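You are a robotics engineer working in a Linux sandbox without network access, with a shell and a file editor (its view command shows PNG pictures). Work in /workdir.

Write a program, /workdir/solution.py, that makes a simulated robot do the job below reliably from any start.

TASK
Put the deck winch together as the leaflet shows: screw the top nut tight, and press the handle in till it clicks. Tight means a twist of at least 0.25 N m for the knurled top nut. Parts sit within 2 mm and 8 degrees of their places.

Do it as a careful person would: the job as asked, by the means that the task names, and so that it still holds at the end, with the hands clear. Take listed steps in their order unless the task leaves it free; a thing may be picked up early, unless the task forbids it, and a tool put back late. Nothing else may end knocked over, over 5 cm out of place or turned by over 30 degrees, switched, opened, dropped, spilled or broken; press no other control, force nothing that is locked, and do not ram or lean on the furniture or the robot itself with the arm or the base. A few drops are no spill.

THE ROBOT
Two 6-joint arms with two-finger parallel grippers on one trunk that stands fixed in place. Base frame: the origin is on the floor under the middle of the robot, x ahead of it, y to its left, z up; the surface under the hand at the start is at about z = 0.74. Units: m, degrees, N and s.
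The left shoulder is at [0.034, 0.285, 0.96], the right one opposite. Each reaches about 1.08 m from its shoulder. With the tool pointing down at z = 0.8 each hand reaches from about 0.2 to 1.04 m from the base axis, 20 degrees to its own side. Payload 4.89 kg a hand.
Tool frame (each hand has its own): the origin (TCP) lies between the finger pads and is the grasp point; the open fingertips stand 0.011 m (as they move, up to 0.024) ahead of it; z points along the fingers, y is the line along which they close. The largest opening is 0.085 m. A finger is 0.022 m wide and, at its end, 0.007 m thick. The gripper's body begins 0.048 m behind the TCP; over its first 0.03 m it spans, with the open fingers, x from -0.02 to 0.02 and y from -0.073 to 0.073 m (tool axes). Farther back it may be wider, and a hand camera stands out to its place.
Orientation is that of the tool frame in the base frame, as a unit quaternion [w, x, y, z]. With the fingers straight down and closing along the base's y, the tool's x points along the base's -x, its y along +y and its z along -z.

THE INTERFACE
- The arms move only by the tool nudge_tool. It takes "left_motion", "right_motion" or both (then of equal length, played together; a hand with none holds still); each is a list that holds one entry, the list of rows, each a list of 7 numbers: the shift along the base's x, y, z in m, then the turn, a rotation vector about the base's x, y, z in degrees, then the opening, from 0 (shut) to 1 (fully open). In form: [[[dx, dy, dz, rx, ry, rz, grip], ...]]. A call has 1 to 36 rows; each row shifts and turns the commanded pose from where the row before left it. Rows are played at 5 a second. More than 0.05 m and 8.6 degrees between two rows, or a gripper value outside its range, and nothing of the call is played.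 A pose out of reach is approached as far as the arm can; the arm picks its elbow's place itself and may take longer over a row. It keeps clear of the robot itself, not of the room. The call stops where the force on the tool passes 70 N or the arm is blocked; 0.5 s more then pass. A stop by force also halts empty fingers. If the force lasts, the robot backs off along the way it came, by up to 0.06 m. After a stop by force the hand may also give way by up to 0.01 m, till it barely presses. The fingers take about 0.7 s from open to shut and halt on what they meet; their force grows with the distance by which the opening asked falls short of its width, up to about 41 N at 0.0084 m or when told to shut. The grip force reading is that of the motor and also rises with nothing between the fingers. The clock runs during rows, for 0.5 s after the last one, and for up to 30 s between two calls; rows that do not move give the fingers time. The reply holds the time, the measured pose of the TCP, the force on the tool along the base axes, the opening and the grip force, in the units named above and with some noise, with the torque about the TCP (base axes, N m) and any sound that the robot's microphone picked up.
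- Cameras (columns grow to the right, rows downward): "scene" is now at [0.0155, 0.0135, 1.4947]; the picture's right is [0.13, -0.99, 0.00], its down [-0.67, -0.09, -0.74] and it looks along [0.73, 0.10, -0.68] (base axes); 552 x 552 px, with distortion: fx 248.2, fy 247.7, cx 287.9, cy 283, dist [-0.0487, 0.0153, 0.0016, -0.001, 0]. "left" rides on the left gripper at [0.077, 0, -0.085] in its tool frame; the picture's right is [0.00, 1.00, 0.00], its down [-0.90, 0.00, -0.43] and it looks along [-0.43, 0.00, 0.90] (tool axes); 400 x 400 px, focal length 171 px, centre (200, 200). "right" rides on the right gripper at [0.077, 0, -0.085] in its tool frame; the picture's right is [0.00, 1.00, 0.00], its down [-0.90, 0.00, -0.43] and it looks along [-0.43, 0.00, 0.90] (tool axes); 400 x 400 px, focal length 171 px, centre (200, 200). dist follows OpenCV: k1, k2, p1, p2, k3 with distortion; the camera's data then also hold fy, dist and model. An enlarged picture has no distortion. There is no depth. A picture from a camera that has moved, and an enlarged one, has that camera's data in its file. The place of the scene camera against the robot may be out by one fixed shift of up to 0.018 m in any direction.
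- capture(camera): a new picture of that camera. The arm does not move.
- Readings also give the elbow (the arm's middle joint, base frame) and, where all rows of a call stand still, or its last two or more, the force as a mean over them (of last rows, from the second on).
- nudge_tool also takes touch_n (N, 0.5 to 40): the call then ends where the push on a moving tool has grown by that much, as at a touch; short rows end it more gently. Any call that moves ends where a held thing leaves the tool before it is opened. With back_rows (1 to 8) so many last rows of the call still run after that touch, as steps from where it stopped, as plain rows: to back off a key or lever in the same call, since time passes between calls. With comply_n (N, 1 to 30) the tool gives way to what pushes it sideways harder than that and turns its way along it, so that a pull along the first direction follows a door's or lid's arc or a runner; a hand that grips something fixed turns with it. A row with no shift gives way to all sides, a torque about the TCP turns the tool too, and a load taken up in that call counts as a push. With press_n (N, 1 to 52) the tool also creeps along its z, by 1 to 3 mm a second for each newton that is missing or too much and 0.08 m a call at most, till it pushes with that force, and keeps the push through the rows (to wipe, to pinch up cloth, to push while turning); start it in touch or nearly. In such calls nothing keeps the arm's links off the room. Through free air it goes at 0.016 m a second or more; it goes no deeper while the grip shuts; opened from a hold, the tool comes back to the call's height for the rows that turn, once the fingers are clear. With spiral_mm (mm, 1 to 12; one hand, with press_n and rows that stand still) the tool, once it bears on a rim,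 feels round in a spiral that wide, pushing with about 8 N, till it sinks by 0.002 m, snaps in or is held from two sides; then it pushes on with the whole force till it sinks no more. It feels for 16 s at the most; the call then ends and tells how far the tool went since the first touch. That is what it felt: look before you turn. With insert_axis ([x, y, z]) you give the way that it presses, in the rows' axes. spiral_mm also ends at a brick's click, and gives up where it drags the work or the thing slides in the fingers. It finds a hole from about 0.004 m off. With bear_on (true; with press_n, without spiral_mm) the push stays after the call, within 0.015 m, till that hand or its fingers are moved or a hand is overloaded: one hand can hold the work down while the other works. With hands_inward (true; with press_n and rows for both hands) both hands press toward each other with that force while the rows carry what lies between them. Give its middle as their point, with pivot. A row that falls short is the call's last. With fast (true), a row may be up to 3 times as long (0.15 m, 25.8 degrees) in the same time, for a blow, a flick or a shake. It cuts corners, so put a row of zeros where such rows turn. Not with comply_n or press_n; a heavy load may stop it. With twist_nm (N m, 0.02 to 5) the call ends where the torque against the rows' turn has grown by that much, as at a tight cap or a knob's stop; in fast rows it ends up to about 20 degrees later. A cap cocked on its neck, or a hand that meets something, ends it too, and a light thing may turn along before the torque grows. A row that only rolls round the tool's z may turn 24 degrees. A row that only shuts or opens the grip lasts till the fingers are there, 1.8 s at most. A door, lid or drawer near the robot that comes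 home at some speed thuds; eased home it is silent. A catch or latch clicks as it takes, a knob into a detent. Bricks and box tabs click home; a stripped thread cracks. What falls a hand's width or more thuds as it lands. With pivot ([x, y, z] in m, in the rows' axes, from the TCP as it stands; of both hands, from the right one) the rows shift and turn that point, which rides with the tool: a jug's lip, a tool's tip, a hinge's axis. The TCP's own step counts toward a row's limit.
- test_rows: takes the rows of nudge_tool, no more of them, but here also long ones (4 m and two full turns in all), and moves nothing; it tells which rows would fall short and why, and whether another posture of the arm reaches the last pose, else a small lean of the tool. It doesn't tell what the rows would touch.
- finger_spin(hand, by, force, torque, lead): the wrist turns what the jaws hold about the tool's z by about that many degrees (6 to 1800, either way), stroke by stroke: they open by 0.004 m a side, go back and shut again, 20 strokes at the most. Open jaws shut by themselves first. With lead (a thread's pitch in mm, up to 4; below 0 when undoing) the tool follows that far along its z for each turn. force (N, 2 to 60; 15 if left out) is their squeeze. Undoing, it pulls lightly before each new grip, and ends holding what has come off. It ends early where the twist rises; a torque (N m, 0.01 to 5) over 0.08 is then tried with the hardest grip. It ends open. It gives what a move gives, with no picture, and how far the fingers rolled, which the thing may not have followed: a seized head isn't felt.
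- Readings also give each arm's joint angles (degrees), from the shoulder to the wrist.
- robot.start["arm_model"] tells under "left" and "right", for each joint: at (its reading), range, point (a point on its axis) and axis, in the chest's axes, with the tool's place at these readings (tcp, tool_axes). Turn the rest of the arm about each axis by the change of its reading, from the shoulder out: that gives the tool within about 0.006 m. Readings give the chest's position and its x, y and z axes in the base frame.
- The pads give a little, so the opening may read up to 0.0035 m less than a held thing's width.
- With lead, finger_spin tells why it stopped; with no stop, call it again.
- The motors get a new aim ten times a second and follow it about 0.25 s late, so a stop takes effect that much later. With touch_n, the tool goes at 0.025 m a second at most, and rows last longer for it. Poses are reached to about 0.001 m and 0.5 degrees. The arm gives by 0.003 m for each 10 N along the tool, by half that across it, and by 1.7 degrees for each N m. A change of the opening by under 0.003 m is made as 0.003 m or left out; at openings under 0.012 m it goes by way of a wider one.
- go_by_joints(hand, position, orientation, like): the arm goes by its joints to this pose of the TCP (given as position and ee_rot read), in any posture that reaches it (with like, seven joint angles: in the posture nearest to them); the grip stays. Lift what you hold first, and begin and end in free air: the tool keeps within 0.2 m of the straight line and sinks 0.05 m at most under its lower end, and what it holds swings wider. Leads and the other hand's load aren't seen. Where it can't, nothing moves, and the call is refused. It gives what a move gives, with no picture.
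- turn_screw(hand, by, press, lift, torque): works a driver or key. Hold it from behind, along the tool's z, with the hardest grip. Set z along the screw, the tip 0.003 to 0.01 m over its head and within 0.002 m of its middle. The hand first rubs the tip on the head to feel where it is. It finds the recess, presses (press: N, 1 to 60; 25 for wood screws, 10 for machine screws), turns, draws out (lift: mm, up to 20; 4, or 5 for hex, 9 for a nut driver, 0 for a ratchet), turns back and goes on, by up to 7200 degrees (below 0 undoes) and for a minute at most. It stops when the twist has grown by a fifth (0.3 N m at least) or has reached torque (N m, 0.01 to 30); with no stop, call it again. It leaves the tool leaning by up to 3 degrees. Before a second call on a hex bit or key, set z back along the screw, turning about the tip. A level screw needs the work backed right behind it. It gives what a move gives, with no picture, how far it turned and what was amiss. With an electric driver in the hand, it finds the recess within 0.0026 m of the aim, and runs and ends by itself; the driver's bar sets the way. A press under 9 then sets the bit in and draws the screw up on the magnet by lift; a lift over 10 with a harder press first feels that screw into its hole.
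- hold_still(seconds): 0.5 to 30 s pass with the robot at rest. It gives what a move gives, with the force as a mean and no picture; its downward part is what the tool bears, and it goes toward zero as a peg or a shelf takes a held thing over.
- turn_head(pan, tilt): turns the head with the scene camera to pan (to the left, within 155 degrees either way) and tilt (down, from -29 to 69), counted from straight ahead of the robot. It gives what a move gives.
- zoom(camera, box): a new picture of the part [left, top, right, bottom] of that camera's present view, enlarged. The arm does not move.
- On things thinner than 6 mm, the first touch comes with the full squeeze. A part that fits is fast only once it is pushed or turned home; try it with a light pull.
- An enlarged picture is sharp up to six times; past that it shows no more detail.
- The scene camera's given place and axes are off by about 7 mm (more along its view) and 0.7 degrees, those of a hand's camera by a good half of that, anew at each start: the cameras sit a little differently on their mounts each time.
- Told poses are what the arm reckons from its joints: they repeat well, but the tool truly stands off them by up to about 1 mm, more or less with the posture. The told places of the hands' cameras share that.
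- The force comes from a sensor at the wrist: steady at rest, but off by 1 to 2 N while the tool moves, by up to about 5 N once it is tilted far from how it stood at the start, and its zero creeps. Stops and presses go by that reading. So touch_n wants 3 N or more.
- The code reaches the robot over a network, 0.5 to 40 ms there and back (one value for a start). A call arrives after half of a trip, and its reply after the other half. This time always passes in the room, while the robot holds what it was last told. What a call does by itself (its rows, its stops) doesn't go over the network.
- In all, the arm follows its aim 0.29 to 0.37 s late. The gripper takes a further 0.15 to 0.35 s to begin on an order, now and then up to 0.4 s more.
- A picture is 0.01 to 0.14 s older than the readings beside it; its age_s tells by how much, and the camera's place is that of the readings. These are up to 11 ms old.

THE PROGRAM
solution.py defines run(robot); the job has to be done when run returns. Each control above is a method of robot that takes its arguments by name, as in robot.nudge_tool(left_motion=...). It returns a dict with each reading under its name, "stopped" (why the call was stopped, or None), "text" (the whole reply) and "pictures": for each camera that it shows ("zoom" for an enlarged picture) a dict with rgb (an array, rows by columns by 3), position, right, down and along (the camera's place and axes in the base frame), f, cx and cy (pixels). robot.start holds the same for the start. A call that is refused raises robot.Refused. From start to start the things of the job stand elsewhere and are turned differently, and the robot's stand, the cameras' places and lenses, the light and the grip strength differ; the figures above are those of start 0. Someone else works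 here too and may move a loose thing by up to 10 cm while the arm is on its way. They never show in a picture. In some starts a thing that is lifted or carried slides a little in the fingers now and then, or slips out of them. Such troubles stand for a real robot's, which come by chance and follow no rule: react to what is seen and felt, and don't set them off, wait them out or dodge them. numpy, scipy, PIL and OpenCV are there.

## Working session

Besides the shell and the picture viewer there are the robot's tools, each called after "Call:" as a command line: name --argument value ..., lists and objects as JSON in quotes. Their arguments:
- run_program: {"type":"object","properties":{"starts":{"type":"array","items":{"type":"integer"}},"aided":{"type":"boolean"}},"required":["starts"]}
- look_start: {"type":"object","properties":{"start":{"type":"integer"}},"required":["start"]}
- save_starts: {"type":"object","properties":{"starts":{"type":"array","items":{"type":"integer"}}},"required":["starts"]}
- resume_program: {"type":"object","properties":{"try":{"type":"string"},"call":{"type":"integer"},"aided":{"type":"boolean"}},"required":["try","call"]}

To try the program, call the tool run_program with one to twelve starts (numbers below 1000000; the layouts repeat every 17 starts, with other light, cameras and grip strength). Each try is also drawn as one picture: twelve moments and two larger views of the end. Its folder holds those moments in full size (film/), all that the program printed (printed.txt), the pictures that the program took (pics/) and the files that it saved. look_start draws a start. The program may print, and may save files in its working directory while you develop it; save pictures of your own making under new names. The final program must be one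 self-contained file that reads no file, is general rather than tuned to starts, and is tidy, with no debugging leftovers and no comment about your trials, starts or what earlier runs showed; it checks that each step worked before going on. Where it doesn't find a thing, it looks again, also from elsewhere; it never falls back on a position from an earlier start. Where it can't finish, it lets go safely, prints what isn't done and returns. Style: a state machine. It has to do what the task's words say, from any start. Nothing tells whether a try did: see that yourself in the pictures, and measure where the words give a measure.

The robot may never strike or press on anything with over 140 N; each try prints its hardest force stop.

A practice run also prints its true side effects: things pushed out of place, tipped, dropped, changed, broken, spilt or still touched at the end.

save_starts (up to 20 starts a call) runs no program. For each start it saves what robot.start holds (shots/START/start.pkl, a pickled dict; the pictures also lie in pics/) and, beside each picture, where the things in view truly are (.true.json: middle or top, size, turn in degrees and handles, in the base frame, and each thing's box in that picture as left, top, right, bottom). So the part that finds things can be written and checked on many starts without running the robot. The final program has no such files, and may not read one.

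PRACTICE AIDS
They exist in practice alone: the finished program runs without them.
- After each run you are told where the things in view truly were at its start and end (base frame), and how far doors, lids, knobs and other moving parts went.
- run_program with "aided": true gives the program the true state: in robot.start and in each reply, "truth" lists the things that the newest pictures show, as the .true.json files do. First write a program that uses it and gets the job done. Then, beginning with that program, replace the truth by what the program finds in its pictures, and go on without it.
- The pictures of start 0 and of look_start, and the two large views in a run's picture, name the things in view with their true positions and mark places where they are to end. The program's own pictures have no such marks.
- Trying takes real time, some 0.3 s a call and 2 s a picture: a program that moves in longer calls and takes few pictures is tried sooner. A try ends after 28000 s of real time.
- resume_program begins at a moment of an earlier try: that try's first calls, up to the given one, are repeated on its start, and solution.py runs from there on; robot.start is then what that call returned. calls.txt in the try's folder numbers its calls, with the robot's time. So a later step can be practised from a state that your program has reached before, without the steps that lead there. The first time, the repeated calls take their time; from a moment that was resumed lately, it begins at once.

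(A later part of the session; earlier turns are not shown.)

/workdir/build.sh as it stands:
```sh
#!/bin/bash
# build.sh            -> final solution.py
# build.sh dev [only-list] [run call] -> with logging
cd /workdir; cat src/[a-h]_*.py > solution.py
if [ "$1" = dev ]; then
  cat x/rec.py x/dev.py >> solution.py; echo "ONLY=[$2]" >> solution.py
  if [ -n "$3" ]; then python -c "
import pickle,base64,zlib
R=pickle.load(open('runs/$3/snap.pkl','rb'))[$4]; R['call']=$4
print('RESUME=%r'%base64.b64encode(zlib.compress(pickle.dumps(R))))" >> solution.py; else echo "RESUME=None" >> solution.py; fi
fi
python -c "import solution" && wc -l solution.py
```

```bash
cd /workdir && cat x/rec.py x/dev.py x/dv.py x/lv.py tr.py mont.py
```

```text
import pickle,time
np.set_printoptions(precision=2,suppress=True,linewidth=200)
NAMES={'gear axle':AXLE,'winch gear':GEAR,'winch pawl':PAWL,'thrust washer':WASHER,'roller bearing':BEARING,'bearing spacer':SPACER,'winch drum':DRUM,'top ring':RING,'knurled top nut':NUT,'winch handle':HANDLE,'winch parts board':BOARD,'handle rest':REST,'leaflet':LEAFLET}
def tbody(t):
    s=NAMES[t['name']]; return Body(s,shift(t['centre'])@turn(t['yaw']*Z)@shift(-s.middle))
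class Spy:
    def __init__(s,r): s._r=r; s.start=r.start; s.Refused=r.Refused; s.truth=r.start.get('truth'); s.n=0
    def __getattr__(s,k):
        def f(**a):
            o=getattr(s._r,k)(**a); s.n+=1
            if o.get('truth'): s.truth=o['truth']
            return o
        return f
LOG=[]
def rec(tag,v,*bodies):
    LOG.append(dict(tag=tag,rgb=v.rgb,f=v.focal,c=v.centre,frame=v.frame,screens=v.screens,tint=v.bench_tint,bodies=[(b.shape.name,b.frame,b.score) for b in bodies]))
def save(): pickle.dump(LOG,open('log.pkl','wb'))
def rep(arm,tag,ref=None):
    l=arm.reply; extra=[x for x in l['text'].split('\n') if x and not x.startswith(('left','right','chest','head','t:'))]
    d=arm.tool[:3,3]/MM if ref is None else np.r_[(arm.tool[:3,3]-ref[:3,3])/MM,turn_between(ref,arm.tool)]
    print('  ',arm.robot.n,tag,d,'F',arm.read('wrist_force'),'M',arm.read('moment'),'w %.1f'%(arm.width/MM),arm.read('grip_force'),[x.replace('the force on the tool changed by as much as was asked','TOUCH').split('; the commanded')[0] for x in extra] or '')
def diff(a,b): return np.r_[(a.middle-b.middle)/MM,turn_between(b.frame,a.frame)]

def _wrap(cls,name,after=None,before=None):
    f=getattr(cls,name)
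    def g(self,*a,**k):
        if before: before(self,*a,**k)
        r=f(self,*a,**k)
        if after: after(self,r,*a,**k)
        return r
    g.__name__=name; setattr(cls,name,g)
T0=time.time(); JOB=[None]; STATE=['']; SNAP={}
def _tr(b):
    T=[t for t in (JOB[0].robot.truth or []) if NAMES.get(t['name']) is b.shape]
    if not T: return ''
    t=min(T,key=lambda t:length(t['centre']-b.middle)); return 'err %s tt %d'%(((b.middle-t['centre'])/MM).round(1),t['tilt'])
def _b(b): return 'None' if not b else '%s %.2f %s yaw %.0f tilt %.0f'%(b.shape.name,b.score,(b.middle/MM).round(1),heading(b.frame[:3,0]),angle(b.axis,Z))
def _pack(B): return [(b.shape.name,b.frame,b.score) for b in B if b]
def _state(name):
    def f(s):
        STATE[0]=name; print('[%d t%.0f r%.0f c%.0f] %s %s'%(s.robot.n,max(a.reply['t'] for a in s.bench.arms),time.time()-T0,time.process_time(),name,s.steps[0].shape.name if s.steps else ''))
        if name in('locate','search'):
            b=s.bench; SNAP[s.robot.n]=dict(state=name,n=len(s.steps),base=b.base.frame,lists=[_pack(x) for x in(b.furniture,b.loose,b.fitted,b.mirages)],last=s.last_place,df=(b.doubt,b.floor),
                arms=[dict(mount=a.mount,joint_errors=a.joint_errors,stand=a.stand,bench_tint=a.bench_tint,opening=a.opening,aim=a.aim,reply={k:v for k,v in a.reply.items() if k not in('pictures','truth','arm_model')}) for a in b.arms])
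        if name=='approach': t=s.transfer; print('   plan',t.arm.name,'pick lean %.0f put lean %.0f'%(angle(t.pick.tool[:3,2],-Z),angle(t.put.tool[:3,2],-Z)),'w %.1f cost %.2f %.2f %.2f goal %.1f'%(t.grasp.width/MM,t.grasp.cost,t.pick.cost,t.put.cost,t.goal.cost))
    return f
for _n in 'find_base calibrate search locate approach grasp carry set_down insert inspect screw_nut unscrew_nut swing_handle press_handle make_room recover put_aside finish'.split():
    if hasattr(Assembly,_n): _wrap(Assembly,_n,before=_state(_n))
def _photo(s,v,*a,**k):
    LOG.append(dict(tag='%s#%d'%(STATE[0],s.robot.n),rgb=cv2.imencode('.png',v.rgb)[1].ravel(),f=v.focal,c=v.centre,frame=v.frame,told=v.told,arm=s.name,w=s.width,screens=v.screens,tint=v.bench_tint,cw=v.colour_weight,bodies=[],known=_pack(JOB[0].bench.bodies()),truth=s.robot.truth,held=_pack([s.held] if s.load else []))); v.log=LOG[-1]
_wrap(Arm,'photograph',_photo)
def _study(s,r,p):
    print('   study',_b(r[0]),_tr(r[0] or p))
    for v in r[1]: v.log['bodies']=_pack([r[0] or p])
_wrap(Bench,'study',_study)
def _sl(s,r,arm):
    print('   load',None if not r else '%.2f %s'%(r.score,diff(r,arm.load)),_tr(r.moved(arm.tool)) if r else '')
    if r: LOG[-1]['bodies']=_pack([r.moved(arm.tool)])
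_wrap(Bench,'sight_load',_sl)
def _gl(s,r,arm):
    _sl(s,r,arm)
    for l in LOG[-3:]: l['bodies']=LOG[-1]['bodies']
_wrap(Bench,'gauge_load',_gl)
def _se(s,r,*a):
    for b in s.furniture+s.loose:
        if not hasattr(b,'said'): b.said=1; print('   known',_b(b))
_wrap(Bench,'search',_se)
_wrap(Bench,'overview',lambda s,r,*a:print('   overview',[_b(b) for b in s.bodies()]))
_wrap(Bench,'calibrate',lambda s,r,S:print('   cal',r,len(S),(s.base.frame[:3,3]/MM).round(1),'%.2f'%heading(s.base.frame[:3,0]),*[np.r_[(a.mount-MOUNT)[:3,3]/MM,a.stand[2,3]/MM] for a in s.arms]))
def _order(s,r,c,**k):
    if STATE[0] in('grasp','insert','screw_nut','unscrew_nut','press_handle','set_down','swing_handle','make_room') and len(k)>1 or r['stopped'] or 'heard' in r['text']:
        t=JOB[0].transfer; st=t and (t.pick if STATE[0]=='grasp' else t.put)
        rep(s,' '.join('%s=%s'%(a[:6],b) for a,b in k.items() if 'motion' not in a and a not in('insert_axis','hand')),st.tool if st else None)
_wrap(Arm,'order',_order)
_refine=refine
def refine(*a):
    r=_refine(*a); FITS.append(r); del FITS[:-3]; return r
FITS=[]
def _sits(s,r):
    b=best_of(FITS if s.shape is GEAR else FITS[-1:]); LOG[-1]['bodies']=_pack([b]); print('   sits',r,'%.2f'%b.score,diff(b,s.seat.body),_tr(s.seat.body))
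_wrap(Assembly,'sits',_sits)
def run(robot):
    robot=Spy(robot)
    if RESUME:
        import base64,zlib
        R=pickle.loads(zlib.decompress(base64.b64decode(RESUME))); robot.n=R['call']
        robot.start={**R['arms'][0]['reply'],'pictures':{h:dict(rgb=np.zeros((400,400,3),np.uint8),f=171.4,cx=200,cy=200) for h in('left','right')}}
    job=JOB[0]=Assembly(robot)
    if RESUME:
        b=job.bench; SH={s.name:s for s in NAMES.values()}
        b.base=Body(BASE,R['base']); b.furniture,b.loose,b.fitted,b.mirages=[[Body(SH[n],f,s) for n,f,s in x] for x in R['lists']]; b.doubt,b.floor=R['df']
        for a,d in zip(b.arms,R['arms']): a.__dict__.update(d)
        job.steps=STEPS[-R['n']:]; job.last_place=R['last']; job.find_base=getattr(job,R['state'])
    if ONLY:
        f=job.locate
        def first():
            job.steps=[STEPS[i] for i in ONLY]; job.locate=f; return f
        job.locate=first
    try: job.run()
    finally: save(); pickle.dump(SNAP,open('snap.pkl','wb'))
import sys,pickle,glob,time
sys.path[:0]=['.','x']
t0=time.time()
for f in sorted(glob.glob('src/[a-y]_*.py')): exec(compile(open(f).read(),f,'exec'))
from mont import mont
np.set_printoptions(precision=3,suppress=True,linewidth=170)
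NAMES={'gear axle':AXLE,'winch gear':GEAR,'winch pawl':PAWL,'thrust washer':WASHER,'roller bearing':BEARING,'bearing spacer':SPACER,'winch drum':DRUM,'top ring':RING,'knurled top nut':NUT,'winch handle':HANDLE,'winch parts board':BOARD,'handle rest':REST,'leaflet':LEAFLET}
def tbody(t):
    s=NAMES[t['name']]; return Body(s,shift(t['centre'])@turn(t['yaw']*Z)@shift(-s.middle))
def draw(view,bodies,k=2,others=None,col=(0,255,0),text=''):
    im=cv2.resize(view.rgb[:,:,::-1],None,fx=k,fy=k,interpolation=cv2.INTER_CUBIC)
    for b in bodies:
        o=Outline(b,view,[c for c in (bodies if others is None else others) if c is not b],int(np.clip(b.shape.size*view.pixels_per_metre(b.middle)*k*.8,60,900)))
        for p in o.pixels: cv2.circle(im,tuple(np.round(((p+.5)*k-.5)*4).astype(int)),3,col,-1,cv2.LINE_AA,2)
    cv2.putText(im,text,(3,14),0,.45,(0,255,255),1)
    return im
exec(open('/workdir/x/dv.py').read())
import re
SH={s.name:s for s in list(NAMES.values())+[BASE]}
def lview(l):
    rgb=l['rgb'] if l['rgb'].ndim==3 else cv2.imdecode(l['rgb'],1)
    v=View(rgb,l['f'],l['c'],l['frame'],l['screens']); v.bench_tint=l['tint']; return v,[Body(SH[n],f,s) for n,f,s in l['bodies']]
if __name__=='__main__':
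    L=pickle.load(open(f'runs/{sys.argv[1]}/log.pkl','rb'))
    I=[i for i,l in enumerate(L) if re.search(sys.argv[2],l['tag'])]
    if len(sys.argv)>5: I=[i for i in I if int(sys.argv[5])<=i<int(sys.argv[6])]
    ims=[]
    for i in I:
        v,B=lview(L[i]); k=int(sys.argv[4])/v.width
        ims.append(draw(v,B[:1],k,others=B,text=f"{i} {L[i]['tag']} "+(f"{B[0].score:.2f}" if B else '')))
    mont(ims,'v/a.png',int(sys.argv[3]))
import json
def truth(s):
    out={}
    for c in ('scene','left','right'):
        t=json.load(open(f'shots/{s}/pics/000_{c}.true.json'))
        for x in t['things']: out[(x['name'],tuple(x['centre']))]=x
    return [out[k] for k in sorted(out)]
if __name__=='__main__':
  for s in range(17):
    T=truth(s)
    print('---',s,len([x for x in T if x['name'] not in('leaflet','handle rest','winch parts board','anchor down button')]))
    for x in T:
        if x['name'] in('winch handle','handle rest','knurled top nut') or x.get('tilt',0)!=0 or (x.get('foot_top_z',[.74])[0]!=.74 and x['name'] not in('thrust washer','top ring')): print('  ',x['name'],x['centre'],x['yaw'],x['tilt'],x['foot_top_z'])
import sys,cv2,numpy as np
def mont(files,out,cols,size=None):
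    ims=[cv2.imread(f) if isinstance(f,str) else f for f in files]
    if size: ims=[cv2.resize(i,(size,int(size*i.shape[0]/i.shape[1])),interpolation=cv2.INTER_CUBIC if size>i.shape[1] else cv2.INTER_AREA) for i in ims]
    h=max(i.shape[0] for i in ims);w=max(i.shape[1] for i in ims)
    rows=(len(ims)+cols-1)//cols
    M=np.zeros((rows*h,cols*w,3),np.uint8)
    for k,i in enumerate(ims): M[k//cols*h:k//cols*h+i.shape[0],k%cols*w:k%cols*w+i.shape[1]]=i
    cv2.imwrite(out,M)
if __name__=='__main__':
    mont(sys.argv[4:],sys.argv[1],int(sys.argv[2]),int(sys.argv[3]) or None)
```

```bash
cd /workdir && ./build.sh dev
```

```text
1752 solution.py
```

Call:
run_program --starts '[1,2,6]' --aided true

```text
start 1: the program ran to its end; ended at 603 s after 213 calls; force stops 0; side effects: none; picture: runs/011_start1/film.png
truly, at the start (base frame, m): gear axle middle [0.635, -0.162, 0.754], turned -153.0 degrees; winch gear middle [0.519, -0.011, 0.747], turned -9.0 degrees; winch pawl middle [0.884, -0.172, 0.75], turned -173.0 degrees; roller bearing middle [0.663, -0.272, 0.751], turned -155.0 degrees; gear axle middle [0.663, 0.246, 0.754], turned -42.0 degrees; winch gear middle [0.751, 0.309, 0.747], turned -70.0 degrees; winch pawl middle [0.858, -0.016, 0.75], turned -156.0 degrees; roller bearing middle [0.599, -0.115, 0.751], turned 89.0 degrees; thrust washer middle [0.858, 0.167, 0.763], turned -90.0 degrees; bearing spacer middle [1.008, -0.019, 0.746], turned 92.0 degrees; winch drum middle [0.625, -0.383, 0.784], turned 121.0 degrees; top ring middle [0.855, 0.075, 0.765], turned -90.0 degrees; knurled top nut middle [0.687, 0.104, 0.746], turned -138.0 degrees; winch handle middle [0.855, -0.428, 0.797], turned -85.0 degrees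; winch parts board middle [0.81, 0.115, 0.753], turned -90.0 degrees; leaflet middle [0.991, 0.26, 0.873], turned 90.0 degrees
truly, at the end (base frame, m): gear axle middle [0.635, -0.162, 0.754], turned -153.0 degrees; winch gear middle [0.519, -0.011, 0.747], turned -9.0 degrees; winch pawl middle [0.884, -0.172, 0.75], turned -173.0 degrees; roller bearing middle [0.663, -0.272, 0.751], turned -155.0 degrees; winch gear middle [0.751, 0.309, 0.747], turned -70.0 degrees; winch pawl middle [0.858, -0.016, 0.75], turned -156.0 degrees; roller bearing middle [0.599, -0.115, 0.751], turned 89.0 degrees; thrust washer middle [0.858, 0.167, 0.763], turned -90.0 degrees; bearing spacer middle [1.008, -0.019, 0.746], turned 92.0 degrees; winch drum middle [0.625, -0.383, 0.784], turned 121.0 degrees; top ring middle [0.855, 0.075, 0.765], turned -90.0 degrees; knurled top nut middle [0.687, 0.104, 0.746], turned -138.0 degrees; winch handle middle [0.855, -0.428, 0.797], turned -85.0 degrees
truly, parts that move: anchor down button slides from 0 (shut) to 3 (open) mm: -0 at the start, -0 to -0 on the way, -0 at the end
5 t367 r479 c131] locate gear axle
   study None err [-383.   176.    -5.6] tt 0
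Setback: the gear axle is not where it was seen.
[137 t372 r484 c132] search gear axle
   known gear axle 0.54 [345.1 306.6 745. ] yaw 178 tilt 96
[147 t405 r513 c137] locate gear axle
   study None err [-369.9  -67.6    8.8] tt 0
Setback: the gear axle is not where it was seen.
[150 t420 r527 c139] search gear axle
   known gear axle 0.42 [346.6  60.9 745. ] yaw 0 tilt 90
[157 t441 r549 c144] locate gear axle
   study None err [-317.9   60.6   -9. ] tt 0
Setback: the gear axle is not where it was seen.
[161 t450 r559 c146] search gear axle
   known gear axle 0.45 [353.1 430.3 753. ] yaw 169 tilt 18
[163 t454 r564 c148] locate gear axle
   study None err [-288.4  222.9   -9. ] tt 0
Setback: the gear axle is not where it was seen.
[167 t463 r574 c150] search gear axle
   known gear axle 0.44 [352.7 213.9 753.3] yaw -155 tilt 27
[169 t466 r579 c152] locate gear axle
   study None err [-309.9  184.3   -1. ] tt 0
Setback: the gear axle is not where it was seen.
[171 t473 r587 c154] search gear axle
   known gear axle 0.62 [288.2 561.1 749.5] yaw -1 tilt 88
[173 t477 r592 c156] locate gear axle
   study None err [-310.3  -32.1   -0.7] tt 0
Setback: the gear axle is not where it was seen.
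[175 t482 r598 c158] search gear axle
   known gear axle 0.66 [289.4 357.  760.7] yaw 131 tilt 26
[177 t486 r603 c160] locate gear axle
   study gear axle 0.55 [308.5 519.  760.2] yaw 1 tilt 87 err [-354.5  273.     6.2] tt 0
[181 t500 r620 c165] approach gear axle
   plan left pick lean 57 put lean 38 w 10.0 cost 0.87 0.19 0.83 goal 0.0
Setback: the gear axle has moved.
[184 t511 r628 c165] locate gear axle
   study None err [-373.6  111.     6.7] tt 0
Setback: the gear axle is not where it was seen.
[186 t514 r633 c167] search gear axle
   known gear axle 0.55 [308.5 519.  760.2] yaw 1 tilt 87
   known gear axle 0.46 [346.5 471.3 745. ] yaw 179 tilt 91
[196 t547 r665 c173] locate gear axle
   study None err [-354.5  273.     6.2] tt 0
Setback: the gear axle is not where it was seen.
[198 t553 r670 c175] search gear axle
   known gear axle 0.68 [347.8 398.  745.1] yaw 178 tilt 100
[208 t588 r706 c181] locate gear axle
   study None err [-316.5  225.3   -9. ] tt 0
Setback: the gear axle is not where it was seen.
[212 t599 r718 c183] finish gear axle
Not done: gear axle, gear axle, gear, gear, pawl, pawl, thrust washer, roller bearing, bearing spacer, roller bearing, drum, top ring, top nut, handle

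start 2: the program ran to its end; ended at 561 s after 217 calls; force stops 0; side effects: none; picture: runs/011_start2/film.png
truly, at the start (base frame, m): gear axle middle [0.63, -0.009, 0.754], turned -99.0 degrees; winch gear middle [0.883, 0.059, 0.747], turned -122.0 degrees; winch pawl middle [0.643, -0.082, 0.75], turned 149.0 degrees; roller bearing middle [0.944, 0.014, 0.751], turned 18.0 degrees; gear axle middle [0.662, 0.382, 0.754], turned 44.0 degrees; winch gear middle [0.701, 0.474, 0.747], turned 148.0 degrees; roller bearing middle [0.559, -0.043, 0.751], turned -35.0 degrees; thrust washer middle [0.808, 0.267, 0.763], turned -90.0 degrees; bearing spacer middle [0.73, -0.174, 0.746], turned -32.0 degrees; winch drum middle [0.696, -0.287, 0.784], turned 92.0 degrees; top ring middle [0.805, 0.175, 0.765], turned -90.0 degrees; knurled top nut middle [0.606, 0.077, 0.746], turned -49.0 degrees; winch handle middle [0.804, -0.347, 0.797], turned -92.0 degrees; winch parts board middle [0.76, 0.215, 0.753], turned -90.0 degrees; leaflet middle [0.941, 0.36, 0.873], turned 90.0 degrees
truly, at the end (base frame, m): gear axle middle [0.74, -0.032, 0.778], turned -45.0 degrees; winch gear middle [0.74, -0.032, 0.781], turned -8.0 degrees; winch pawl middle [0.643, -0.082, 0.75], turned 149.0 degrees; roller bearing middle [0.945, 0.016, 0.751], turned 17.0 degrees; gear axle middle [0.74, 0.032, 0.778], turned -44.0 degrees; winch gear middle [0.74, 0.032, 0.781], turned 51.0 degrees; roller bearing middle [0.559, -0.043, 0.751], turned -35.0 degrees; thrust washer middle [0.808, 0.267, 0.763], turned -90.0 degrees; bearing spacer middle [0.73, -0.174, 0.746], turned -32.0 degrees; winch drum middle [0.696, -0.287, 0.784], turned 92.0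 degrees; top ring middle [0.805, 0.175, 0.765], turned -90.0 degrees; knurled top nut middle [0.606, 0.077, 0.746], turned -49.0 degrees; winch handle middle [0.804, -0.347, 0.797], turned -92.0 degrees; anchor down button middle [0.48, -0.746, 0.778], slid to -0.0 (shut 0.0, open 0.003)
truly, parts that move: anchor down button slides from 0 (shut) to 3 (open) mm: -0 at the start, -0 to -0 on the way, -0 at the end
tt 0
[169 t439 r528 c86] carry pawl
   load 0.91 [-0.81 -0.1   0.86  1.22  0.6  -0.02] err [-0.7  0.5 -0.3] tt 0
[171 t448 r542 c88] insert pawl
   172 touch_=4 [ 0.12  0.18 11.36  0.26 -0.11  0.04] F [-0.4 -0.3 -0.5] M [ 0.02 -0.05 -0.02] w 17.7 37.4 
   173 touch_=4 [ 0.32 -0.02  4.86  0.26 -0.11  0.04] F [-0.5 -0.5 -0.1] M [ 0.04 -0.07 -0.02] w 17.7 37.8 
   174 touch_=4 [ 0.22 -0.12  0.06  0.26 -0.11  0.04] F [-0.3 -0.6  0.1] M [ 0.05 -0.05 -0.01] w 17.7 37.7 ['stopped in row 9 (left hand): TOUCH']
[176 t458 r552 c88] inspect pawl
   sits True 0.78 [ 0.   -0.    0.68 -2.37  3.2   1.88] err [-0.4  0.3  0. ] tt 0
The pawl is in place.
[177 t458 r552 c88] locate pawl
Setback: the left arm was stopped on its way: the arm fell short.
[184 t486 r578 c91] recover pawl
[186 t490 r581 c91] locate pawl
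Setback: the left arm was stopped on its way: the arm fell short.
[189 t498 r590 c94] recover pawl
[191 t501 r594 c94] locate pawl
   study None err [-341.9 -271.3   -6.4] tt 0
Setback: the pawl is not where it was seen.
[193 t504 r599 c96] search pawl
   known pawl 0.60 [ 283.9 -510.   750. ] yaw 68 tilt 0
[195 t509 r605 c98] locate pawl
Setback: there is no clear way for the left arm.
[195 t509 r606 c99] recover pawl
[197 t515 r611 c99] locate pawl
Setback: there is no clear way for the left arm.
[197 t515 r612 c100] recover pawl
[199 t519 r615 c100] locate pawl
Setback: there is no clear way for the left arm.
[199 t519 r615 c101] recover pawl
[201 t524 r619 c101] locate pawl
Setback: there is no clear way for the left arm.
[201 t524 r619 c102] recover pawl
[203 t528 r623 c102] locate pawl
Setback: there is no clear way for the left arm.
[203 t528 r624 c103] recover pawl
[205 t532 r627 c103] locate pawl
Setback: there is no clear way for the left arm.
[205 t532 r628 c103] recover pawl
[207 t536 r631 c103] locate pawl
Setback: there is no clear way for the left arm.
[207 t536 r632 c104] recover pawl
[209 t540 r635 c104] locate pawl
Setback: there is no clear way for the left arm.
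[209 t540 r635 c105] recover pawl
[211 t544 r638 c105] locate pawl
Setback: there is no clear way for the left arm.
[211 t544 r639 c106] recover pawl
[213 t548 r642 c106] locate pawl
Setback: there is no clear way for the left arm.
[213 t548 r642 c107] recover pawl
[215 t551 r645 c107] locate pawl
Setback: there is no clear way for the left arm.
[215 t551 r646 c108] finish pawl
Not done: pawl, thrust washer, roller bearing, bearing spacer, roller bearing, drum, top ring, top nut, handle

start 6: the program ran to its end; ended at 474 s after 178 calls; force stops 0; side effects: none; picture: runs/011_start6/film.png
truly, at the start (base frame, m): winch gear middle [0.883, 0.43, 0.747], turned -72.0 degrees; winch pawl middle [0.937, 0.089, 0.75], turned -123.0 degrees; roller bearing middle [0.9, -0.07, 0.751], turned 84.0 degrees; winch gear middle [0.771, 0.5, 0.747], turned 1.0 degrees; winch pawl middle [0.76, -0.345, 0.75], turned -99.0 degrees; roller bearing middle [0.681, 0.053, 0.751], turned -16.0 degrees; thrust washer middle [0.881, 0.321, 0.763], turned -94.0 degrees; bearing spacer middle [0.993, 0.07, 0.746], turned -36.0 degrees; winch drum middle [0.747, -0.211, 0.784], turned 56.0 degrees; top ring middle [0.872, 0.229, 0.765], turned -94.0 degrees; knurled top nut middle [0.71, -0.01, 0.746], turned 176.0 degrees; winch handle middle [0.88, -0.291, 0.797], turned -93.0 degrees; handle rest middle [0.881, -0.289, 0.754], turned -93.0 degrees; anchor down button middle [0.58, -0.696, 0.778], slid to -0.0 (shut 0.0, open 0.003)
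truly, at the end (base frame, m): gear axle middle [0.81, 0.173, 0.745], turned -94.0 degrees; winch gear middle [0.883, 0.43, 0.747], turned -72.0 degrees; roller bearing middle [0.9, -0.07, 0.751], turned 84.0 degrees; winch gear middle [0.771, 0.5, 0.747], turned 1.0 degrees; winch pawl middle [0.76, -0.345, 0.75], turned -99.0 degrees; roller bearing middle [0.681, 0.053, 0.751], turned -16.0 degrees; thrust washer middle [0.881, 0.321, 0.763], turned -94.0 degrees; bearing spacer middle [0.993, 0.07, 0.746], turned -36.0 degrees; winch drum middle [0.747, -0.211, 0.784], turned 56.0 degrees; top ring middle [0.872, 0.229, 0.765], turned -94.0 degrees; knurled top nut middle [0.71, -0.01, 0.746], turned 176.0 degrees; winch handle middle [0.88, -0.291, 0.797], turned -93.0 degrees; anchor down button middle [0.58, -0.696, 0.778], slid to -0.0 (shut 0.0, open 0.003)
truly, parts that move: anchor down button slides from 0 (shut) to 3 (open) mm: -0 at the start, -0 to -0 on the way, -0 at the end; windlass brake lever turns from -45 (shut) to 45 (open) degrees: -45 at the start, -45 to -45 on the way, -45 at the end
130 t328 r432 c90] approach gear axle
   plan left pick lean 0 put lean 0 w 10.0 cost 0.17 0.01 0.42 goal 0.0
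[133 t334 r436 c90] grasp gear axle
   134 touch_=6 [ 0.54  0.68 -0.62  0.01 -0.01 -0.21] F [ 0.5 -0.1  0.8] M [0.02 0.05 0.  ] w 26.4 0.0 
   load 0.79 [ 1.02 -0.24 -1.21  0.03 -0.21 -0.02] err [-0.7  0.1  1.2] tt 0
[137 t341 r442 c90] carry gear axle
   load 0.72 [-9.65  0.58  9.22  0.1  -8.71  0.03] err [ 3.4 -9.2 -9.3] tt 0
Setback: the gear axle has slid in the fingers.
[139 t346 r448 c91] carry gear axle
   load 0.78 [-0.4  -0.28  4.73  0.64 24.11 -0.05] err [  0.9  -8.3 -16.8] tt 9
Setback: the gear axle has slid in the fingers.
[141 t349 r453 c91] carry gear axle
   load 0.77 [ 0.34 -0.17 -0.42  0.07 -0.52 -0.02] err [ 15.7  -3.5 -12. ] tt 15
[143 t354 r461 c92] insert gear axle
   144 touch_=4 [ 0.01 -0.58 13.2  -0.06  0.03 -0.1 ] F [ 0.6 -1.6  0.7] M [0.22 0.1  0.05] w 10.0 40.6 
   145 touch_=4 [-0.   -0.38  6.9  -0.06  0.03 -0.1 ] F [ 1.5 -0.5  1.1] M [0.07 0.24 0.01] w 10.0 40.8 
   146 touch_=4 [-0.   -0.38  5.7  -0.06  0.03 -0.1 ] F [ 0.4 -1.2  0.8] M [0.16 0.07 0.06] w 10.0 40.6 
   147 touch_=4 [ 0.39 -0.58 -3.   -0.06  0.03 -0.1 ] F [ 0.6 -0.5  0.9] M [0.06 0.12 0.02] w 10.0 40.2 
[149 t367 r473 c92] inspect gear axle
   sits False 0.17 [-0.    0.    1.45  0.61  1.01 -0.76] 
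[150 t367 r473 c92] locate gear axle
   study None 
Setback: the gear axle is not where it was seen.
[152 t374 r480 c92] search gear axle
   known gear axle 0.80 [809.9 171.7 748.6] yaw 90 tilt 97
[154 t376 r483 c93] locate gear axle
   study None 
Setback: the gear axle is not where it was seen.
[159 t390 r495 c95] search gear axle
   known gear axle 0.50 [ 771.8 -598.6  745.8] yaw -6 tilt 90
[161 t394 r500 c97] locate gear axle
   study gear axle 0.72 [809.8 172.9 744.9] yaw 176 tilt 90 err [-0.2 -0.1 -0.1] tt 90
Setback: no hand gets at the gear axle.
[165 t407 r519 c106] locate gear axle
   study None 
Setback: the gear axle is not where it was seen.
[170 t431 r540 c109] search gear axle
   known gear axle 0.72 [809.8 172.9 744.9] yaw 176 tilt 90
   known gear axle 0.59 [ 615.3 -654.8  753.2] yaw 106 tilt 34
[172 t437 r546 c110] locate gear axle
   study gear axle 0.67 [809.7 173.1 745.2] yaw 176 tilt 89 err [-0.3  0.1  0.2] tt 90
Setback: no hand gets at the gear axle.
[177 t459 r575 c121] finish gear axle
Not done: gear axle, gear axle, gear, gear, pawl, pawl, thrust washer, roller bearing, bearing spacer, roller bearing, drum, top ring, top nut, handle
```

```bash
cd /workdir; head -c 5500 runs/011_start1/printed.txt | cut -c1-220; echo; echo ======; head -c 9000 runs/011_start2/printed.txt | cut -c1-200
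```

```text
[0 t0 r0 c1] find_base gear axle
   overview ['base 0.63 [786.1 -97.1 806.8] yaw 1 tilt 0', 'parts board 0.84 [806.1 117.6 753. ] yaw -90 tilt 0', 'leaflet 0.80 [987.9 264.9 872.5] yaw 90 tilt 0', 'leaflet 0.63 [1025.  -387.   872.5] yaw -92 tilt 0']
[5 t7 r12 c3] calibrate gear axle
   cal True 38 [789.7 -99.9 740. ] 0.12 [-2.19  1.97 -3.67  0.62] [-1.16 -2.06 10.24  0.62]
[30 t69 r79 c8] search gear axle
   known parts board 0.49 [809.3 115.3 753. ] yaw -90 tilt 0
   known leaflet 0.40 [991.  260.9 872.5] yaw 91 tilt 0
   known leaflet 0.10 [1027.4 -391.2  872.5] yaw -93 tilt 0
   known handle rest 0.81 [ 854.5 -425.7  754. ] yaw -85 tilt 0
   known drum 0.87 [ 624.7 -382.7  784. ] yaw -4 tilt 0
   known bearing spacer 0.95 [1007.8  -18.5  746. ] yaw 6 tilt 0
   known handle 0.85 [ 855.3 -427.5  796.6] yaw -84 tilt 1
   known top nut 0.93 [686.7 104.2 746. ] yaw -1 tilt 0
   known gear 0.51 [751.1 308.5 747. ] yaw -1 tilt 0
   known gear 0.47 [518.1 -10.6 747. ] yaw 0 tilt 0
   known top ring 0.98 [854.5  75.  765. ] yaw 6 tilt 0
   known thrust washer 0.95 [855.8 169.5 768.5] yaw 6 tilt 0
   known pawl 0.86 [858.  -15.8 750. ] yaw -155 tilt 0
   known gear axle 0.78 [ 886.6 -177.5  753.9] yaw -169 tilt 42
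   known pawl 0.70 [350.5  82.4 743.6] yaw 86 tilt 117
   known gear axle 0.59 [352.2 259.9 754.3] yaw -90 tilt 28
   known roller bearing 0.67 [ 661.8 -267.4  749.4] yaw -4 tilt 21
   known roller bearing 0.54 [ 948.6 -219.8  763. ] yaw -91 tilt 93
[86 t223 r341 c99] locate gear axle
   study None err [251.6 -15.5  -0.1] tt 0
Setback: the gear axle is not where it was seen.
[90 t254 r363 c101] search gear axle
   known gear axle 0.51 [343.4 273.5 753.8] yaw -116 tilt 25
[122 t326 r439 c122] locate gear axle
   study None err [-310.8   13.9    0.3] tt 0
Setback: the gear axle is not where it was seen.
[125 t349 r457 c123] search gear axle
   known gear axle 0.73 [286.8 270.5 749.7] yaw 1 tilt 94
[127 t353 r461 c124] locate gear axle
   study None err [-319.6   27.5   -0.2] tt 0
Setback: the gear axle is not where it was seen.
[129 t356 r465 c126] search gear axle
   known gear axle 0.65 [280.  422.  748.4] yaw -0 tilt 90
[131 t360 r470 c127] locate gear axle
   study None err [-376.2   24.5   -4.3] tt 0
Setback: the gear axle is not where it was seen.
[133 t363 r474 c129] search gear axle
   known gear axle 0.59 [293.1 178.4 762.8] yaw -127 tilt 49
[135 t367 r479 c131] locate gear axle
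   study None err [-383.   176.    -5.6] tt 0
Setback: the gear axle is not where it was seen.
[137 t372 r484 c132] search gear axle
   known gear axle 0.54 [345.1 306.6 745. ] yaw 178 tilt 96
[147 t405 r513 c137] locate gear axle
   study None err [-369.9  -67.6    8.8] tt 0
Setback: the gear axle is not where it was seen.
[150 t420 r527 c139] search gear axle
   known gear axle 0.42 [346.6  60.9 745. ] yaw 0 tilt 90
[157 t441 r549 c144] locate gear axle
   study None err [-317.9   60.6   -9. ] tt 0
Setback: the gear axle is not where it was seen.
[161 t450 r559 c146] search gear axle
   known gear axle 0.45 [353.1 430.3 753. ] yaw 169 tilt 18
[163 t454 r564 c148] locate gear axle
   study None err [-288.4  222.9   -9. ] tt 0
Setback: the gear axle is not where it was seen.
[167 t463 r574 c150] search gear axle
   known gear axle 0.44 [352.7 213.9 753.3] yaw -155 tilt 27
[169 t466 r579 c152] locate gear axle
   study None err [-309.9  184.3   -1. ] tt 0
Setback: the gear axle is not where it was seen.
[171 t473 r587 c154] search gear axle
   known gear axle 0.62 [288.2 561.1 749.5] yaw -1 tilt 88
[173 t477 r592 c156] locate gear axle
   study None err [-310.3  -32.1   -0.7] tt 0
Setback: the gear axle is not where it was seen.
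[175 t482 r598 c158] search gear axle
   known gear axle 0.66 [289.4 357.  760.7] yaw 131 tilt 26
[177 t486 r603 c160] locate gear axle
   study gear axle 0.55 [308.5 519.  760.2] yaw 1 tilt 87 err [-354.5  273.     6.2] tt 0
[181 t500 r620 c165] approach gear axle
   plan left pick lean 57 put lean 38 w 10.0 cost 0.87 0.19 0.83 goal 0.0
Setback: the gear axle has moved.
[184 t511 r628 c165] locate gear axle
   study None err [-373.6  111.     6.7] tt 0
Setback: the gear axle is not where it was seen.
[186 t514 r633 c167] search gear axle
   known gear axle 0.55 [308.5 519.  760.2] yaw 1 tilt 87
   known gear axle 0.46 [346.5 471.3 745. ] yaw 179 tilt 91
[196 t547 r665 c173] locate gear axle
   study None err [-354.5  273.     6.2] tt 0
Setback: the gear axle is not where it was seen.
[198 t553 r670 c175] search gear axle
   known gear axle 0.68 [347.8 398.  745.1] yaw 178 tilt 100
[208 t588 r706 c181] locate gear axle
   study None err [-316.5  225.3   -9. ] tt 0
Setback: the gear axle is not where it was seen.
[212 t599 r718 c183] finish gear axle
Not done: gear axle, gear axle, gear, gear, pawl, pawl, thrust washer, roller bearing, bearing spacer, roller bearing, drum, top ring, top nut, handle

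======
[0 t0 r0 c1] find_base gear axle
   overview ['base 0.66 [765.6   4.4 806.8] yaw 180 tilt 0', 'parts board 0.71 [786.3 222.9 753. ] yaw -90 tilt 0', 'leaflet 0.61 [981.9 373.6 872.5] yaw 93 tilt 0', 'leaflet 0.51 [1014.6 -278.5  872.
[5 t7 r13 c4] calibrate gear axle
   cal True 38 [739.6   0.6 740. ] 0.00 [-2.94  3.68 -5.31  0.51] [ 2.67 -1.4  -1.38  0.51]
[30 t68 r80 c9] search gear axle
   known parts board 0.47 [759.2 215.3 753. ] yaw -90 tilt 0
   known leaflet 0.34 [940.6 359.9 872.5] yaw 90 tilt 0
   known leaflet 0.19 [ 982.4 -281.3  872.5] yaw -90 tilt 0
   known handle rest 0.73 [ 803.4 -344.5  754. ] yaw -92 tilt 0
   known drum 0.82 [ 696.1 -286.6  784. ] yaw -15 tilt 0
   known handle 0.83 [ 803.5 -346.   796.4] yaw -93 tilt 1
   known bearing spacer 0.75 [ 843.  -435.3  746. ] yaw -7 tilt 0
   known top nut 0.96 [604.9  76.9 746. ] yaw 2 tilt 0
   known gear 0.49 [882.6  59.1 747. ] yaw 7 tilt 0
   known gear 0.47 [700.3 475.1 747. ] yaw 7 tilt 0
   known top ring 0.96 [804.5 175.3 765. ] yaw 17 tilt 0
   known roller bearing 0.76 [560.3 -40.5 756.8] yaw -56 tilt 20
   known roller bearing 0.74 [944.2  22.3 743.9] yaw -12 tilt 25
   known thrust washer 1.00 [807.2 267.5 763.5] yaw 5 tilt 0
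   known gear axle 0.74 [661.6 382.6 754. ] yaw -1 tilt 0
   known gear axle 0.73 [629.8  -8.2 754. ] yaw -1 tilt 0
   known pawl 0.68 [868.5   5.9 750. ] yaw 36 tilt 0
   known pawl 0.58 [ 301.1 -353.3  743.6] yaw -93 tilt 64
[56 t122 r222 c69] locate gear axle
   study gear axle 0.88 [661.9 382.2 754. ] yaw 132 tilt 0 err [-0.1  0.2  0. ] tt 0
[61 t165 r257 c71] approach gear axle
   plan left pick lean 0 put lean 0 w 10.0 cost 0.17 0.01 0.41 goal 0.0
[64 t171 r263 c71] grasp gear axle
   65 touch_=6 [-0.09  0.18  0.53  0.16 -0.28 -0.06] F [-0.4 -0.1 -0.2] M [ 0.01 -0.04  0.  ] w 25.5 0.0 
   load 0.82 [-1.42 -0.55  2.45 -0.3   1.26  0.03] err [ 1.4 -0.8 -2.4] tt 0
[68 t179 r272 c71] carry gear axle
   load 0.78 [ 2.17  0.14 -3.25  0.98 -1.35  0.06] err [-1.3  1.   0.5] tt 0
[70 t184 r280 c72] insert gear axle
   71 touch_=4 [ 0.06  0.28 13.    0.07 -0.05 -0.05] F [-0.3 -0.6 -0.7] M [ 0.09 -0.05  0.01] w 9.9 38.0 
   72 touch_=4 [-0.34  0.18  9.01  0.07 -0.05 -0.05] F [-0.5 -0.6  0.1] M [ 0.07 -0.03  0.  ] w 9.9 38.1 ['stopped in row 8 (left hand): TOUCH']
   73 press_=9 spiral=2 [-1.34  0.48  0.8  -0.37 -1.01 -0.62] F [ 0.8 -0.6  0.1] M [0.07 0.   0.  ] w 9.9 37.4 ['the left tool went since the first touch: [-0.0009, 0.0003, 0.0]', 'stopped in row 4 (l
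   74 touch_=4 [-1.34  0.48  0.8  -0.37 -1.01 -0.62] F [ 0.5 -0.6  0. ] M [ 0.06  0.01 -0.01] w 9.9 38.3 ['stopped in row 4 (left hand): TOUCH']
[76 t208 r311 c72] inspect gear axle
   sits True 0.87 [ 0.   -0.    0.12  0.06 -1.9   2.12] err [-0.4  0.6  0. ] tt 0
The gear axle is in place.
[77 t208 r311 c72] locate gear axle
   study gear axle 0.93 [629.6  -8.4 754. ] yaw -143 tilt 0 err [-0.4  0.6  0. ] tt 0
[81 t216 r322 c74] approach gear axle
   plan right pick lean 0 put lean 0 w 10.0 cost 0.17 0.01 0.41 goal 0.0
[85 t231 r333 c74] grasp gear axle
   86 touch_=6 [ 0.33  0.13  0.66  0.12 -0.03  0.17] F [-0.4 -0.2  0.7] M [ 0.04 -0.04  0.02] w 26.0 0.1 
   load 0.87 [ 0.54  0.28 -1.7   0.21 -0.42 -0.09] err [-1.   0.6  1.7] tt 0
[89 t239 r341 c75] carry gear axle
   load 0.82 [ 0.93  0.23 -2.11  0.21 -0.18 -0.11] err [-1.1 -0.4  1.9] tt 0
[91 t243 r346 c75] insert gear axle
   92 touch_=4 [ 0.45  0.52 12.81  0.16  0.03  0.08] F [-0.6 -0.1  0.3] M [ 0.02 -0.08  0.01] w 9.9 38.1 
   93 touch_=4 [0.14 0.22 8.41 0.16 0.03 0.08] F [-0.9 -1.1  2.7] M [-0.01 -0.04  0.02] w 9.9 37.6 
   94 touch_=4 [-0.06  0.02  7.51  0.16  0.03  0.08] F [-0.4 -0.2  0.2] M [ 0.01 -0.05  0.02] w 9.9 37.8 ['stopped in row 3 (right hand): TOUCH']
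   95 press_=9 spiral=2 [-0.67 -1.18 -0.09  1.13 -0.67  0.65] F [-0.2  0.4  0.6] M [ 0.04 -0.03  0.01] w 9.9 37.9 ['the right tool went since the first touch: [-0.0008, -0.001, 0.0]', 'stopped in row 
   96 touch_=4 [-0.67 -1.18 -0.09  1.11 -0.83  0.65] F [-0.1  0.1  0.8] M [ 0.01 -0.05  0.02] w 9.9 37.9 ['stopped in row 4 (right hand): TOUCH']
[98 t260 r363 c75] inspect gear axle
   sits True 0.85 [  0.     0.     0.39   1.18  -0.69 -10.27] err [-0.4  0.6  0. ] tt 0
The gear axle is in place.
[99 t260 r363 c75] locate gear
   study gear 0.88 [882.4  59.6 747. ] yaw 7 tilt 0 err [-0.6  0.6  0. ] tt 0
[103 t270 r373 c76] approach gear
   plan left pick lean 0 put lean 0 w 28.2 cost 0.17 0.08 0.12 goal 0.0
[107 t288 r386 c77] grasp gear
   108 touch_=6 [ 0.02  0.05  0.51 -0.08  0.17 -0.03] F [ 0.  -0.5 -0.8] M [ 0.05  0.02 -0.01] w 44.7 0.0 
Setback: the fingers did not close on the gear.
[109 t294 r390 c77] recover gear
[112 t299 r394 c77] locate gear
   study gear 0.97 [700.  473.6 747. ] yaw 6 tilt 0 err [-1.  -0.4  0. ] tt 0
[116 t310 r404 c78] approach gear
   plan left pick lean 0 put lean 0 w 28.2 cost 0.17 0.01 0.12 goal 0.0
[119 t315 r407 c78] grasp gear
   120 touch_=6 [0.23 0.36 0.42 0.22 0.1  0.01] F [-0.5 -0.2 -0.4] M [ 0.02 -0.07  0.01] w 44.5 0.1 
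   load 0.93 [ 0.17 -0.27 -0.66 -0.23 -0.43  0.11] err [-1.2 -0.5  0.7] tt 0
[123 t322 r414 c79] carry gear
   load 0.92 [ 0.21 -0.32 -0.72  0.09 -0.27  0.19] err [-1.1  1.   0.9] tt 0
[125 t327 r420 c79] insert gear
   126 touch_=4 [-0.27 -0.35 20.83 -0.07 -0.14 -0.3 ] F [-0.2 -0.5 -1.1] M [0.05 0.   0.  ] w 28.3 38.3 
   127 touch_=4 [-0.17 -0.25 14.53 -0.07 -0.14 -0.3 ] F [-0.5 -0.5 -0.6] M [ 0.05 -0.05  0.  ] w 28.3 37.7 
   128 touch_=4 [-0.17 -0.25  6.44 -0.07 -0.14 -0.3 ] F [-0.2 -0.3 -0.4] M [ 0.03 -0.01  0.  ] w 28.3 38.2 
   129 touch_=4 [-0.18 -0.25 -0.06 -0.07 -0.14 -0.3 ] F [-0.3 -0.3  0.3] M [ 0.04 -0.01  0.  ] w 28.3 37.3 ['stopped in row 11 (left hand): TOUCH']
[131 t340 r433 c79] inspect gear
   sits True 0.70 [ 0.   -0.    0.93  0.04 -2.59  1.34] err [-0.4  0.6  0. ] tt 0
The gear is in place.
[132 t340 r434 c79] locate gear
   study None err [-36.6  88.6   0. ] tt 0
Setback: the gear is not where it was seen.
[134 t345 r438 c80] search gear
   known gear 0.47 [918.5 -28.3 747. ] yaw 12 tilt 0
[136 t348 r442 c81] locate gear
   study gear 0.93 [919.  -28.3 747. ] yaw 12 tilt 0 err [-0.   0.7  0. ] tt 0
[140 t358 r451 c83] approach gear
   plan right pick lean 10 put lean 10 w 28.2 cost 0.17 1.13 0.24 goal 0.0
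[144 t376 r466 c83] grasp gear
   145 touch_=6 [ 0.77  0.62  0.33  0.03 -0.12 -0.35] F [ 0.4 -0.6  0.5] M [0.09 0.08 0.04] w 38.5 0.1 
   load 0.74 [ 0.61  0.16 -0.64  0.25 -0.7  -0.21] err [-1.1  0.9  0.5] tt 0
[148 t384 r474 c83] carry gear
   load 0.77 [ 0.94  0.11 -1.08  0.24 -0.34 -0.17] err [-1.  -0.4  1.3] tt 0
[150 t391 r484 c84] insert gear
   151 touch_=4 [-0.12 -0.04 20.8  -0.3   0.13  0.1 ] F [-0.5  0.  -0.5] M [ 0.01 -0.08 -0.01] w 28.1 37.7 
   152 touch_=4 [-0.42 -0.05 14.7  -0.3   0.13  0.1 ] F [-0.7  0.1 -0.5] M [-0.02 -0.1  -0.03] w 28.1 37.8 
   153 touch_=4 [-0.33 -0.15  6.3  -0.3   0.13  0.1 ] F [-0.7  0.1 -0.3] M [ 0.01 -0.11 -0.03] w 28.1 38.1 
   154 touch_=4 [-0.04  0.05  0.4  -0.3   0.13  0.1 ] F [-0.6  0.   0.4] M [ 0.   -0.12 -0.01] w 28.1 38.0 ['stopped in row 11 (right hand): TOUCH']
[156 t404 r497 c84] inspect gear
   sits True 0.74 [ 0.    0.    0.19  1.52 -0.65  0.8 ] err [-0.4  0.6  0. ] tt 0
The gear is in place.
[157 t404 r498 c84] locate pawl
   study pawl 0.73 [868.4   5.7 750. ] yaw 35 tilt 0 err [-0.6  0.7  0. ] tt 0
[161 t415 r508 c85] approach pawl
   plan left pick lean 10 put lean 10 w 17.6 cost 0.17 0.12 0.63 goal 0.0
[165 t431 r520 c86] grasp pawl
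   166 touch_=6 [ 0.27 -0.2   0.77  0.07  0.05 -0.06] F [-0.3 -0.7 -0.4] M [ 0.09 -0.03  0.02] w 35.1 0.1 
   load 0.89 [-0.96 -0.01  0.98  0.67 -0.31  0.58] err [ 0.1 -0.1 -0.8] tt 0
[169 t439 r528 c86] carry pawl
   load 0.91 [-0.81 -0.1   0.86  1.22  0.6  -0.02] err [-0.7  0.5 -0.3] tt 0
[171 t448 r542 c88] insert pawl
   172 touch_=4 [ 0.12  0.18 11.36  0.26 -0.11  0.04] F [-0.4 -0.3 -0.5] M [ 0.02 -0.05 -0.02] w 17.7 37.4 
   173 touch_=4 [ 0.32 -0.02  4.86  0.26 -0.11  0.04] F [-0.5 -0.5 -0.1] M [ 0.04 -0.07 -0.02] w 17.7 37.8 
   174 touch_=4 [ 0.22 -0.12  0.06  0.26 -0.11  0.04] F [-0.3 -0.6  0.1] M [ 0.05 -0.05 -0.01] w 17.7 37.7 ['stopped in row 9 (left hand): TOUCH']
[176 t458 r552 c88] inspect pawl
   sits True 0.78 [ 0.   -0.    0.68 -2.37  3.2   1.88] err [-0.4  0.3  0. ] tt 0
The pawl is in place.
[177 t458 r552 c88] locate pawl
Setback: the left arm was stopped on its way: the arm fell short.
[184 t486 r578 c91] recover pawl
[186 t490 r581 c91] locate pawl
Setback: the left arm was stopped on its way: the arm fell short.
[189 t498 r590 c94] recover pawl
[191 t501 r594 c94] locate pawl
   study None err [-341.9 -271.3   -6.4] tt 0
Setback: the pawl is not where it was seen.
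[193 t504 r599 c96] search pawl
   known pawl 0.60 [ 283.9 -510.   750. ] yaw 68 tilt 0
[195 t509 r605 c98] locate pawl
Setback: there is no clear way for the le
```

```bash
cd /workdir && grep -v "touch_" runs/011_start6/printed.txt | head -70 | cut -c1-200
```

```text
[0 t0 r0 c1] find_base gear axle
   overview ['base 0.62 [845.2  59.9 806.8] yaw 0 tilt 0', 'parts board 0.82 [837.2 284.3 753. ] yaw -94 tilt 0', 'leaflet 0.91 [1053.6  425.   872.5] yaw 90 tilt 0', 'leaflet 0.66 [1082.9 -229.1  872
[5 t7 r13 c4] calibrate gear axle
   cal True 41 [840.2  50.1 740. ] 0.05 [ 2.54 -4.74 -9.32  0.41] [ 4.1   0.22 -2.86  0.41]
[30 t66 r77 c9] search gear axle
   known parts board 0.46 [830.  272.3 753. ] yaw -94 tilt 0
   known leaflet 0.39 [1041.4  410.2  872.5] yaw 90 tilt 0
   known leaflet 0.11 [1078.  -240.5  872.5] yaw -86 tilt 0
   known handle rest 0.76 [ 880.9 -289.3  754. ] yaw -94 tilt 0
   known drum 0.70 [ 744.9 -205.5  784. ] yaw -1 tilt 0
   known bearing spacer 0.98 [993.6  70.1 746. ] yaw -4 tilt 0
   known handle 0.89 [ 881.1 -291.   795.5] yaw -93 tilt 1
   known top nut 0.97 [710.1 -10.2 746. ] yaw 0 tilt 0
   known gear 0.54 [883.8 430.6 747. ] yaw -3 tilt 0
   known gear 0.47 [770.7 501.4 747. ] yaw 9 tilt 0
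   known top ring 0.93 [872.1 229.2 765. ] yaw -2 tilt 0
   known roller bearing 0.70 [901.  -66.4 747.2] yaw -6 tilt 16
   known roller bearing 0.69 [677.1  48.1 752.9] yaw 146 tilt 26
   known thrust washer 1.01 [880.  322.8 768.5] yaw 1 tilt 0
   known gear axle 0.83 [ 820.3 -571.6  744.8] yaw 95 tilt 83
   known pawl 0.81 [ 799.  -577.8  742.4] yaw -87 tilt 108
   known gear axle 0.76 [752.1 148.1 754. ] yaw 4 tilt 0
   known pawl 0.71 [936.7  89.3 750. ] yaw -124 tilt 0
[56 t125 r230 c74] locate gear axle
   study None 
Setback: the gear axle is not where it was seen.
[60 t168 r268 c77] search gear axle
   known gear axle 0.83 [ 624.5 -645.7  744.7] yaw 11 tilt 74
[62 t176 r276 c78] locate gear axle
   study gear axle 0.92 [751.4 147.9 754. ] yaw 25 tilt 0 err [ 0.4 -0.1  0. ] tt 0
[66 t188 r289 c80] approach gear axle
   plan left pick lean 0 put lean 0 w 10.0 cost 0.17 0.01 0.42 goal 0.0
[70 t204 r304 c81] grasp gear axle
   load 0.78 [ 0.06 -0.34  0.37 -0.33  0.26 -0.08] err [ 0.4 -0.4 -0.4] tt 0
[74 t212 r313 c81] carry gear axle
   load 0.75 [ 1.26 -0.37 -1.44  0.36 -0.45 -0.02] err [-0.2  1.   1.4] tt 0
[76 t217 r319 c82] insert gear axle
   79 press_=9 spiral=2 [-0.57  0.69  2.08  0.05 -0.4   0.08] F [ 0.2 -0.1  1.4] M [-0.01  0.03  0.  ] w 10.0 40.5 ['the left tool went since the first touch: [-0.0003, 0.0002, -0.0083]', 'stopped in 
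   81 press_=9 spiral=3 [-1.08  1.09  1.89 -0.26 -1.18 -0.08] F [ 1.1 -0.2  0.5] M [0.02 0.06 0.02] w 10.0 40.5 ['the left tool went since the first touch: [-0.0006, 0.0002, 0.0]', 'stopped in row 4 (
   83 press_=9 spiral=4 [-1.48  1.59  1.79 -0.7  -2.13 -0.09] F [ 0.9 -0.9  0.1] M [0.07 0.   0.01] w 10.0 40.8 ['the left tool went since the first touch: [-0.0004, 0.0005, -0.0001]', 'stopped in row
Setback: the gear axle does not go in.
[85 t242 r346 c82] recover gear axle
[85 t242 r346 c82] put_aside gear axle
[86 t246 r351 c82] set_down gear axle
Setback: the gear axle needs another hold.
[90 t253 r357 c82] locate gear axle
   study gear axle 0.96 [640.6 159.3 754. ] yaw 92 tilt 0 err [-0.4  0.3  0. ] tt 0
[94 t259 r363 c84] approach gear axle
   plan left pick lean 0 put lean 0 w 10.0 cost 0.17 0.00 0.42 goal 0.0
[97 t264 r366 c84] grasp gear axle
   load 0.83 [-0.01 -0.46  0.1   0.25  0.22 -0.04] err [-0.5  0.1 -0.1] tt 0
[101 t272 r373 c84] carry gear axle
   load 0.80 [ 0.92 -0.53 -1.07  0.69  0.16 -0.02] err [-0.8  1.3  0.6] tt 1
Setback: the gear axle has slid too far in the fingers.
[103 t276 r378 c85] recover gear axle
[103 t276 r378 c85] put_aside gear axle
[104 t280 r383 c85] set_down gear axle
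Setback: the gear axle needs another hold.
[108 t287 r389 c85] locate gear axle
   study gear axle 0.93 [641.  160.1 754. ] yaw 46 tilt 0 err [0.  0.1 0. ] tt 0
[112 t293 r396 c87] approach gear axle
   plan left pick lean 0 put lean 0 w 10.0 cost 0.17 0.00 0.42 goal 0.0
[115 t298 r401 c87] grasp gear axle
   load 0.79 [-0.69 -0.55  0.8   0.22  0.41 -0.07] err [ 0.6 -0.5 -0.8] tt 0
[119 t306 r407 c87] carry gear axle
   load 0.80 [-0.09 -0.55 -0.1   0.3   0.39 -0.07] err [-0.3  0.1  0. ] tt 0
Setback: the gear axle has slid too far in the fingers.
[121 t310 r412 c88] recover gear axle
[121 t310 r412 c88] put_aside gear axle
[122 t314 r417 c88] set_down gear axle
```

```bash
cd /workdir && python x/lv.py 011_start1 search 4 400 0 24
```

```text
(no output)
```

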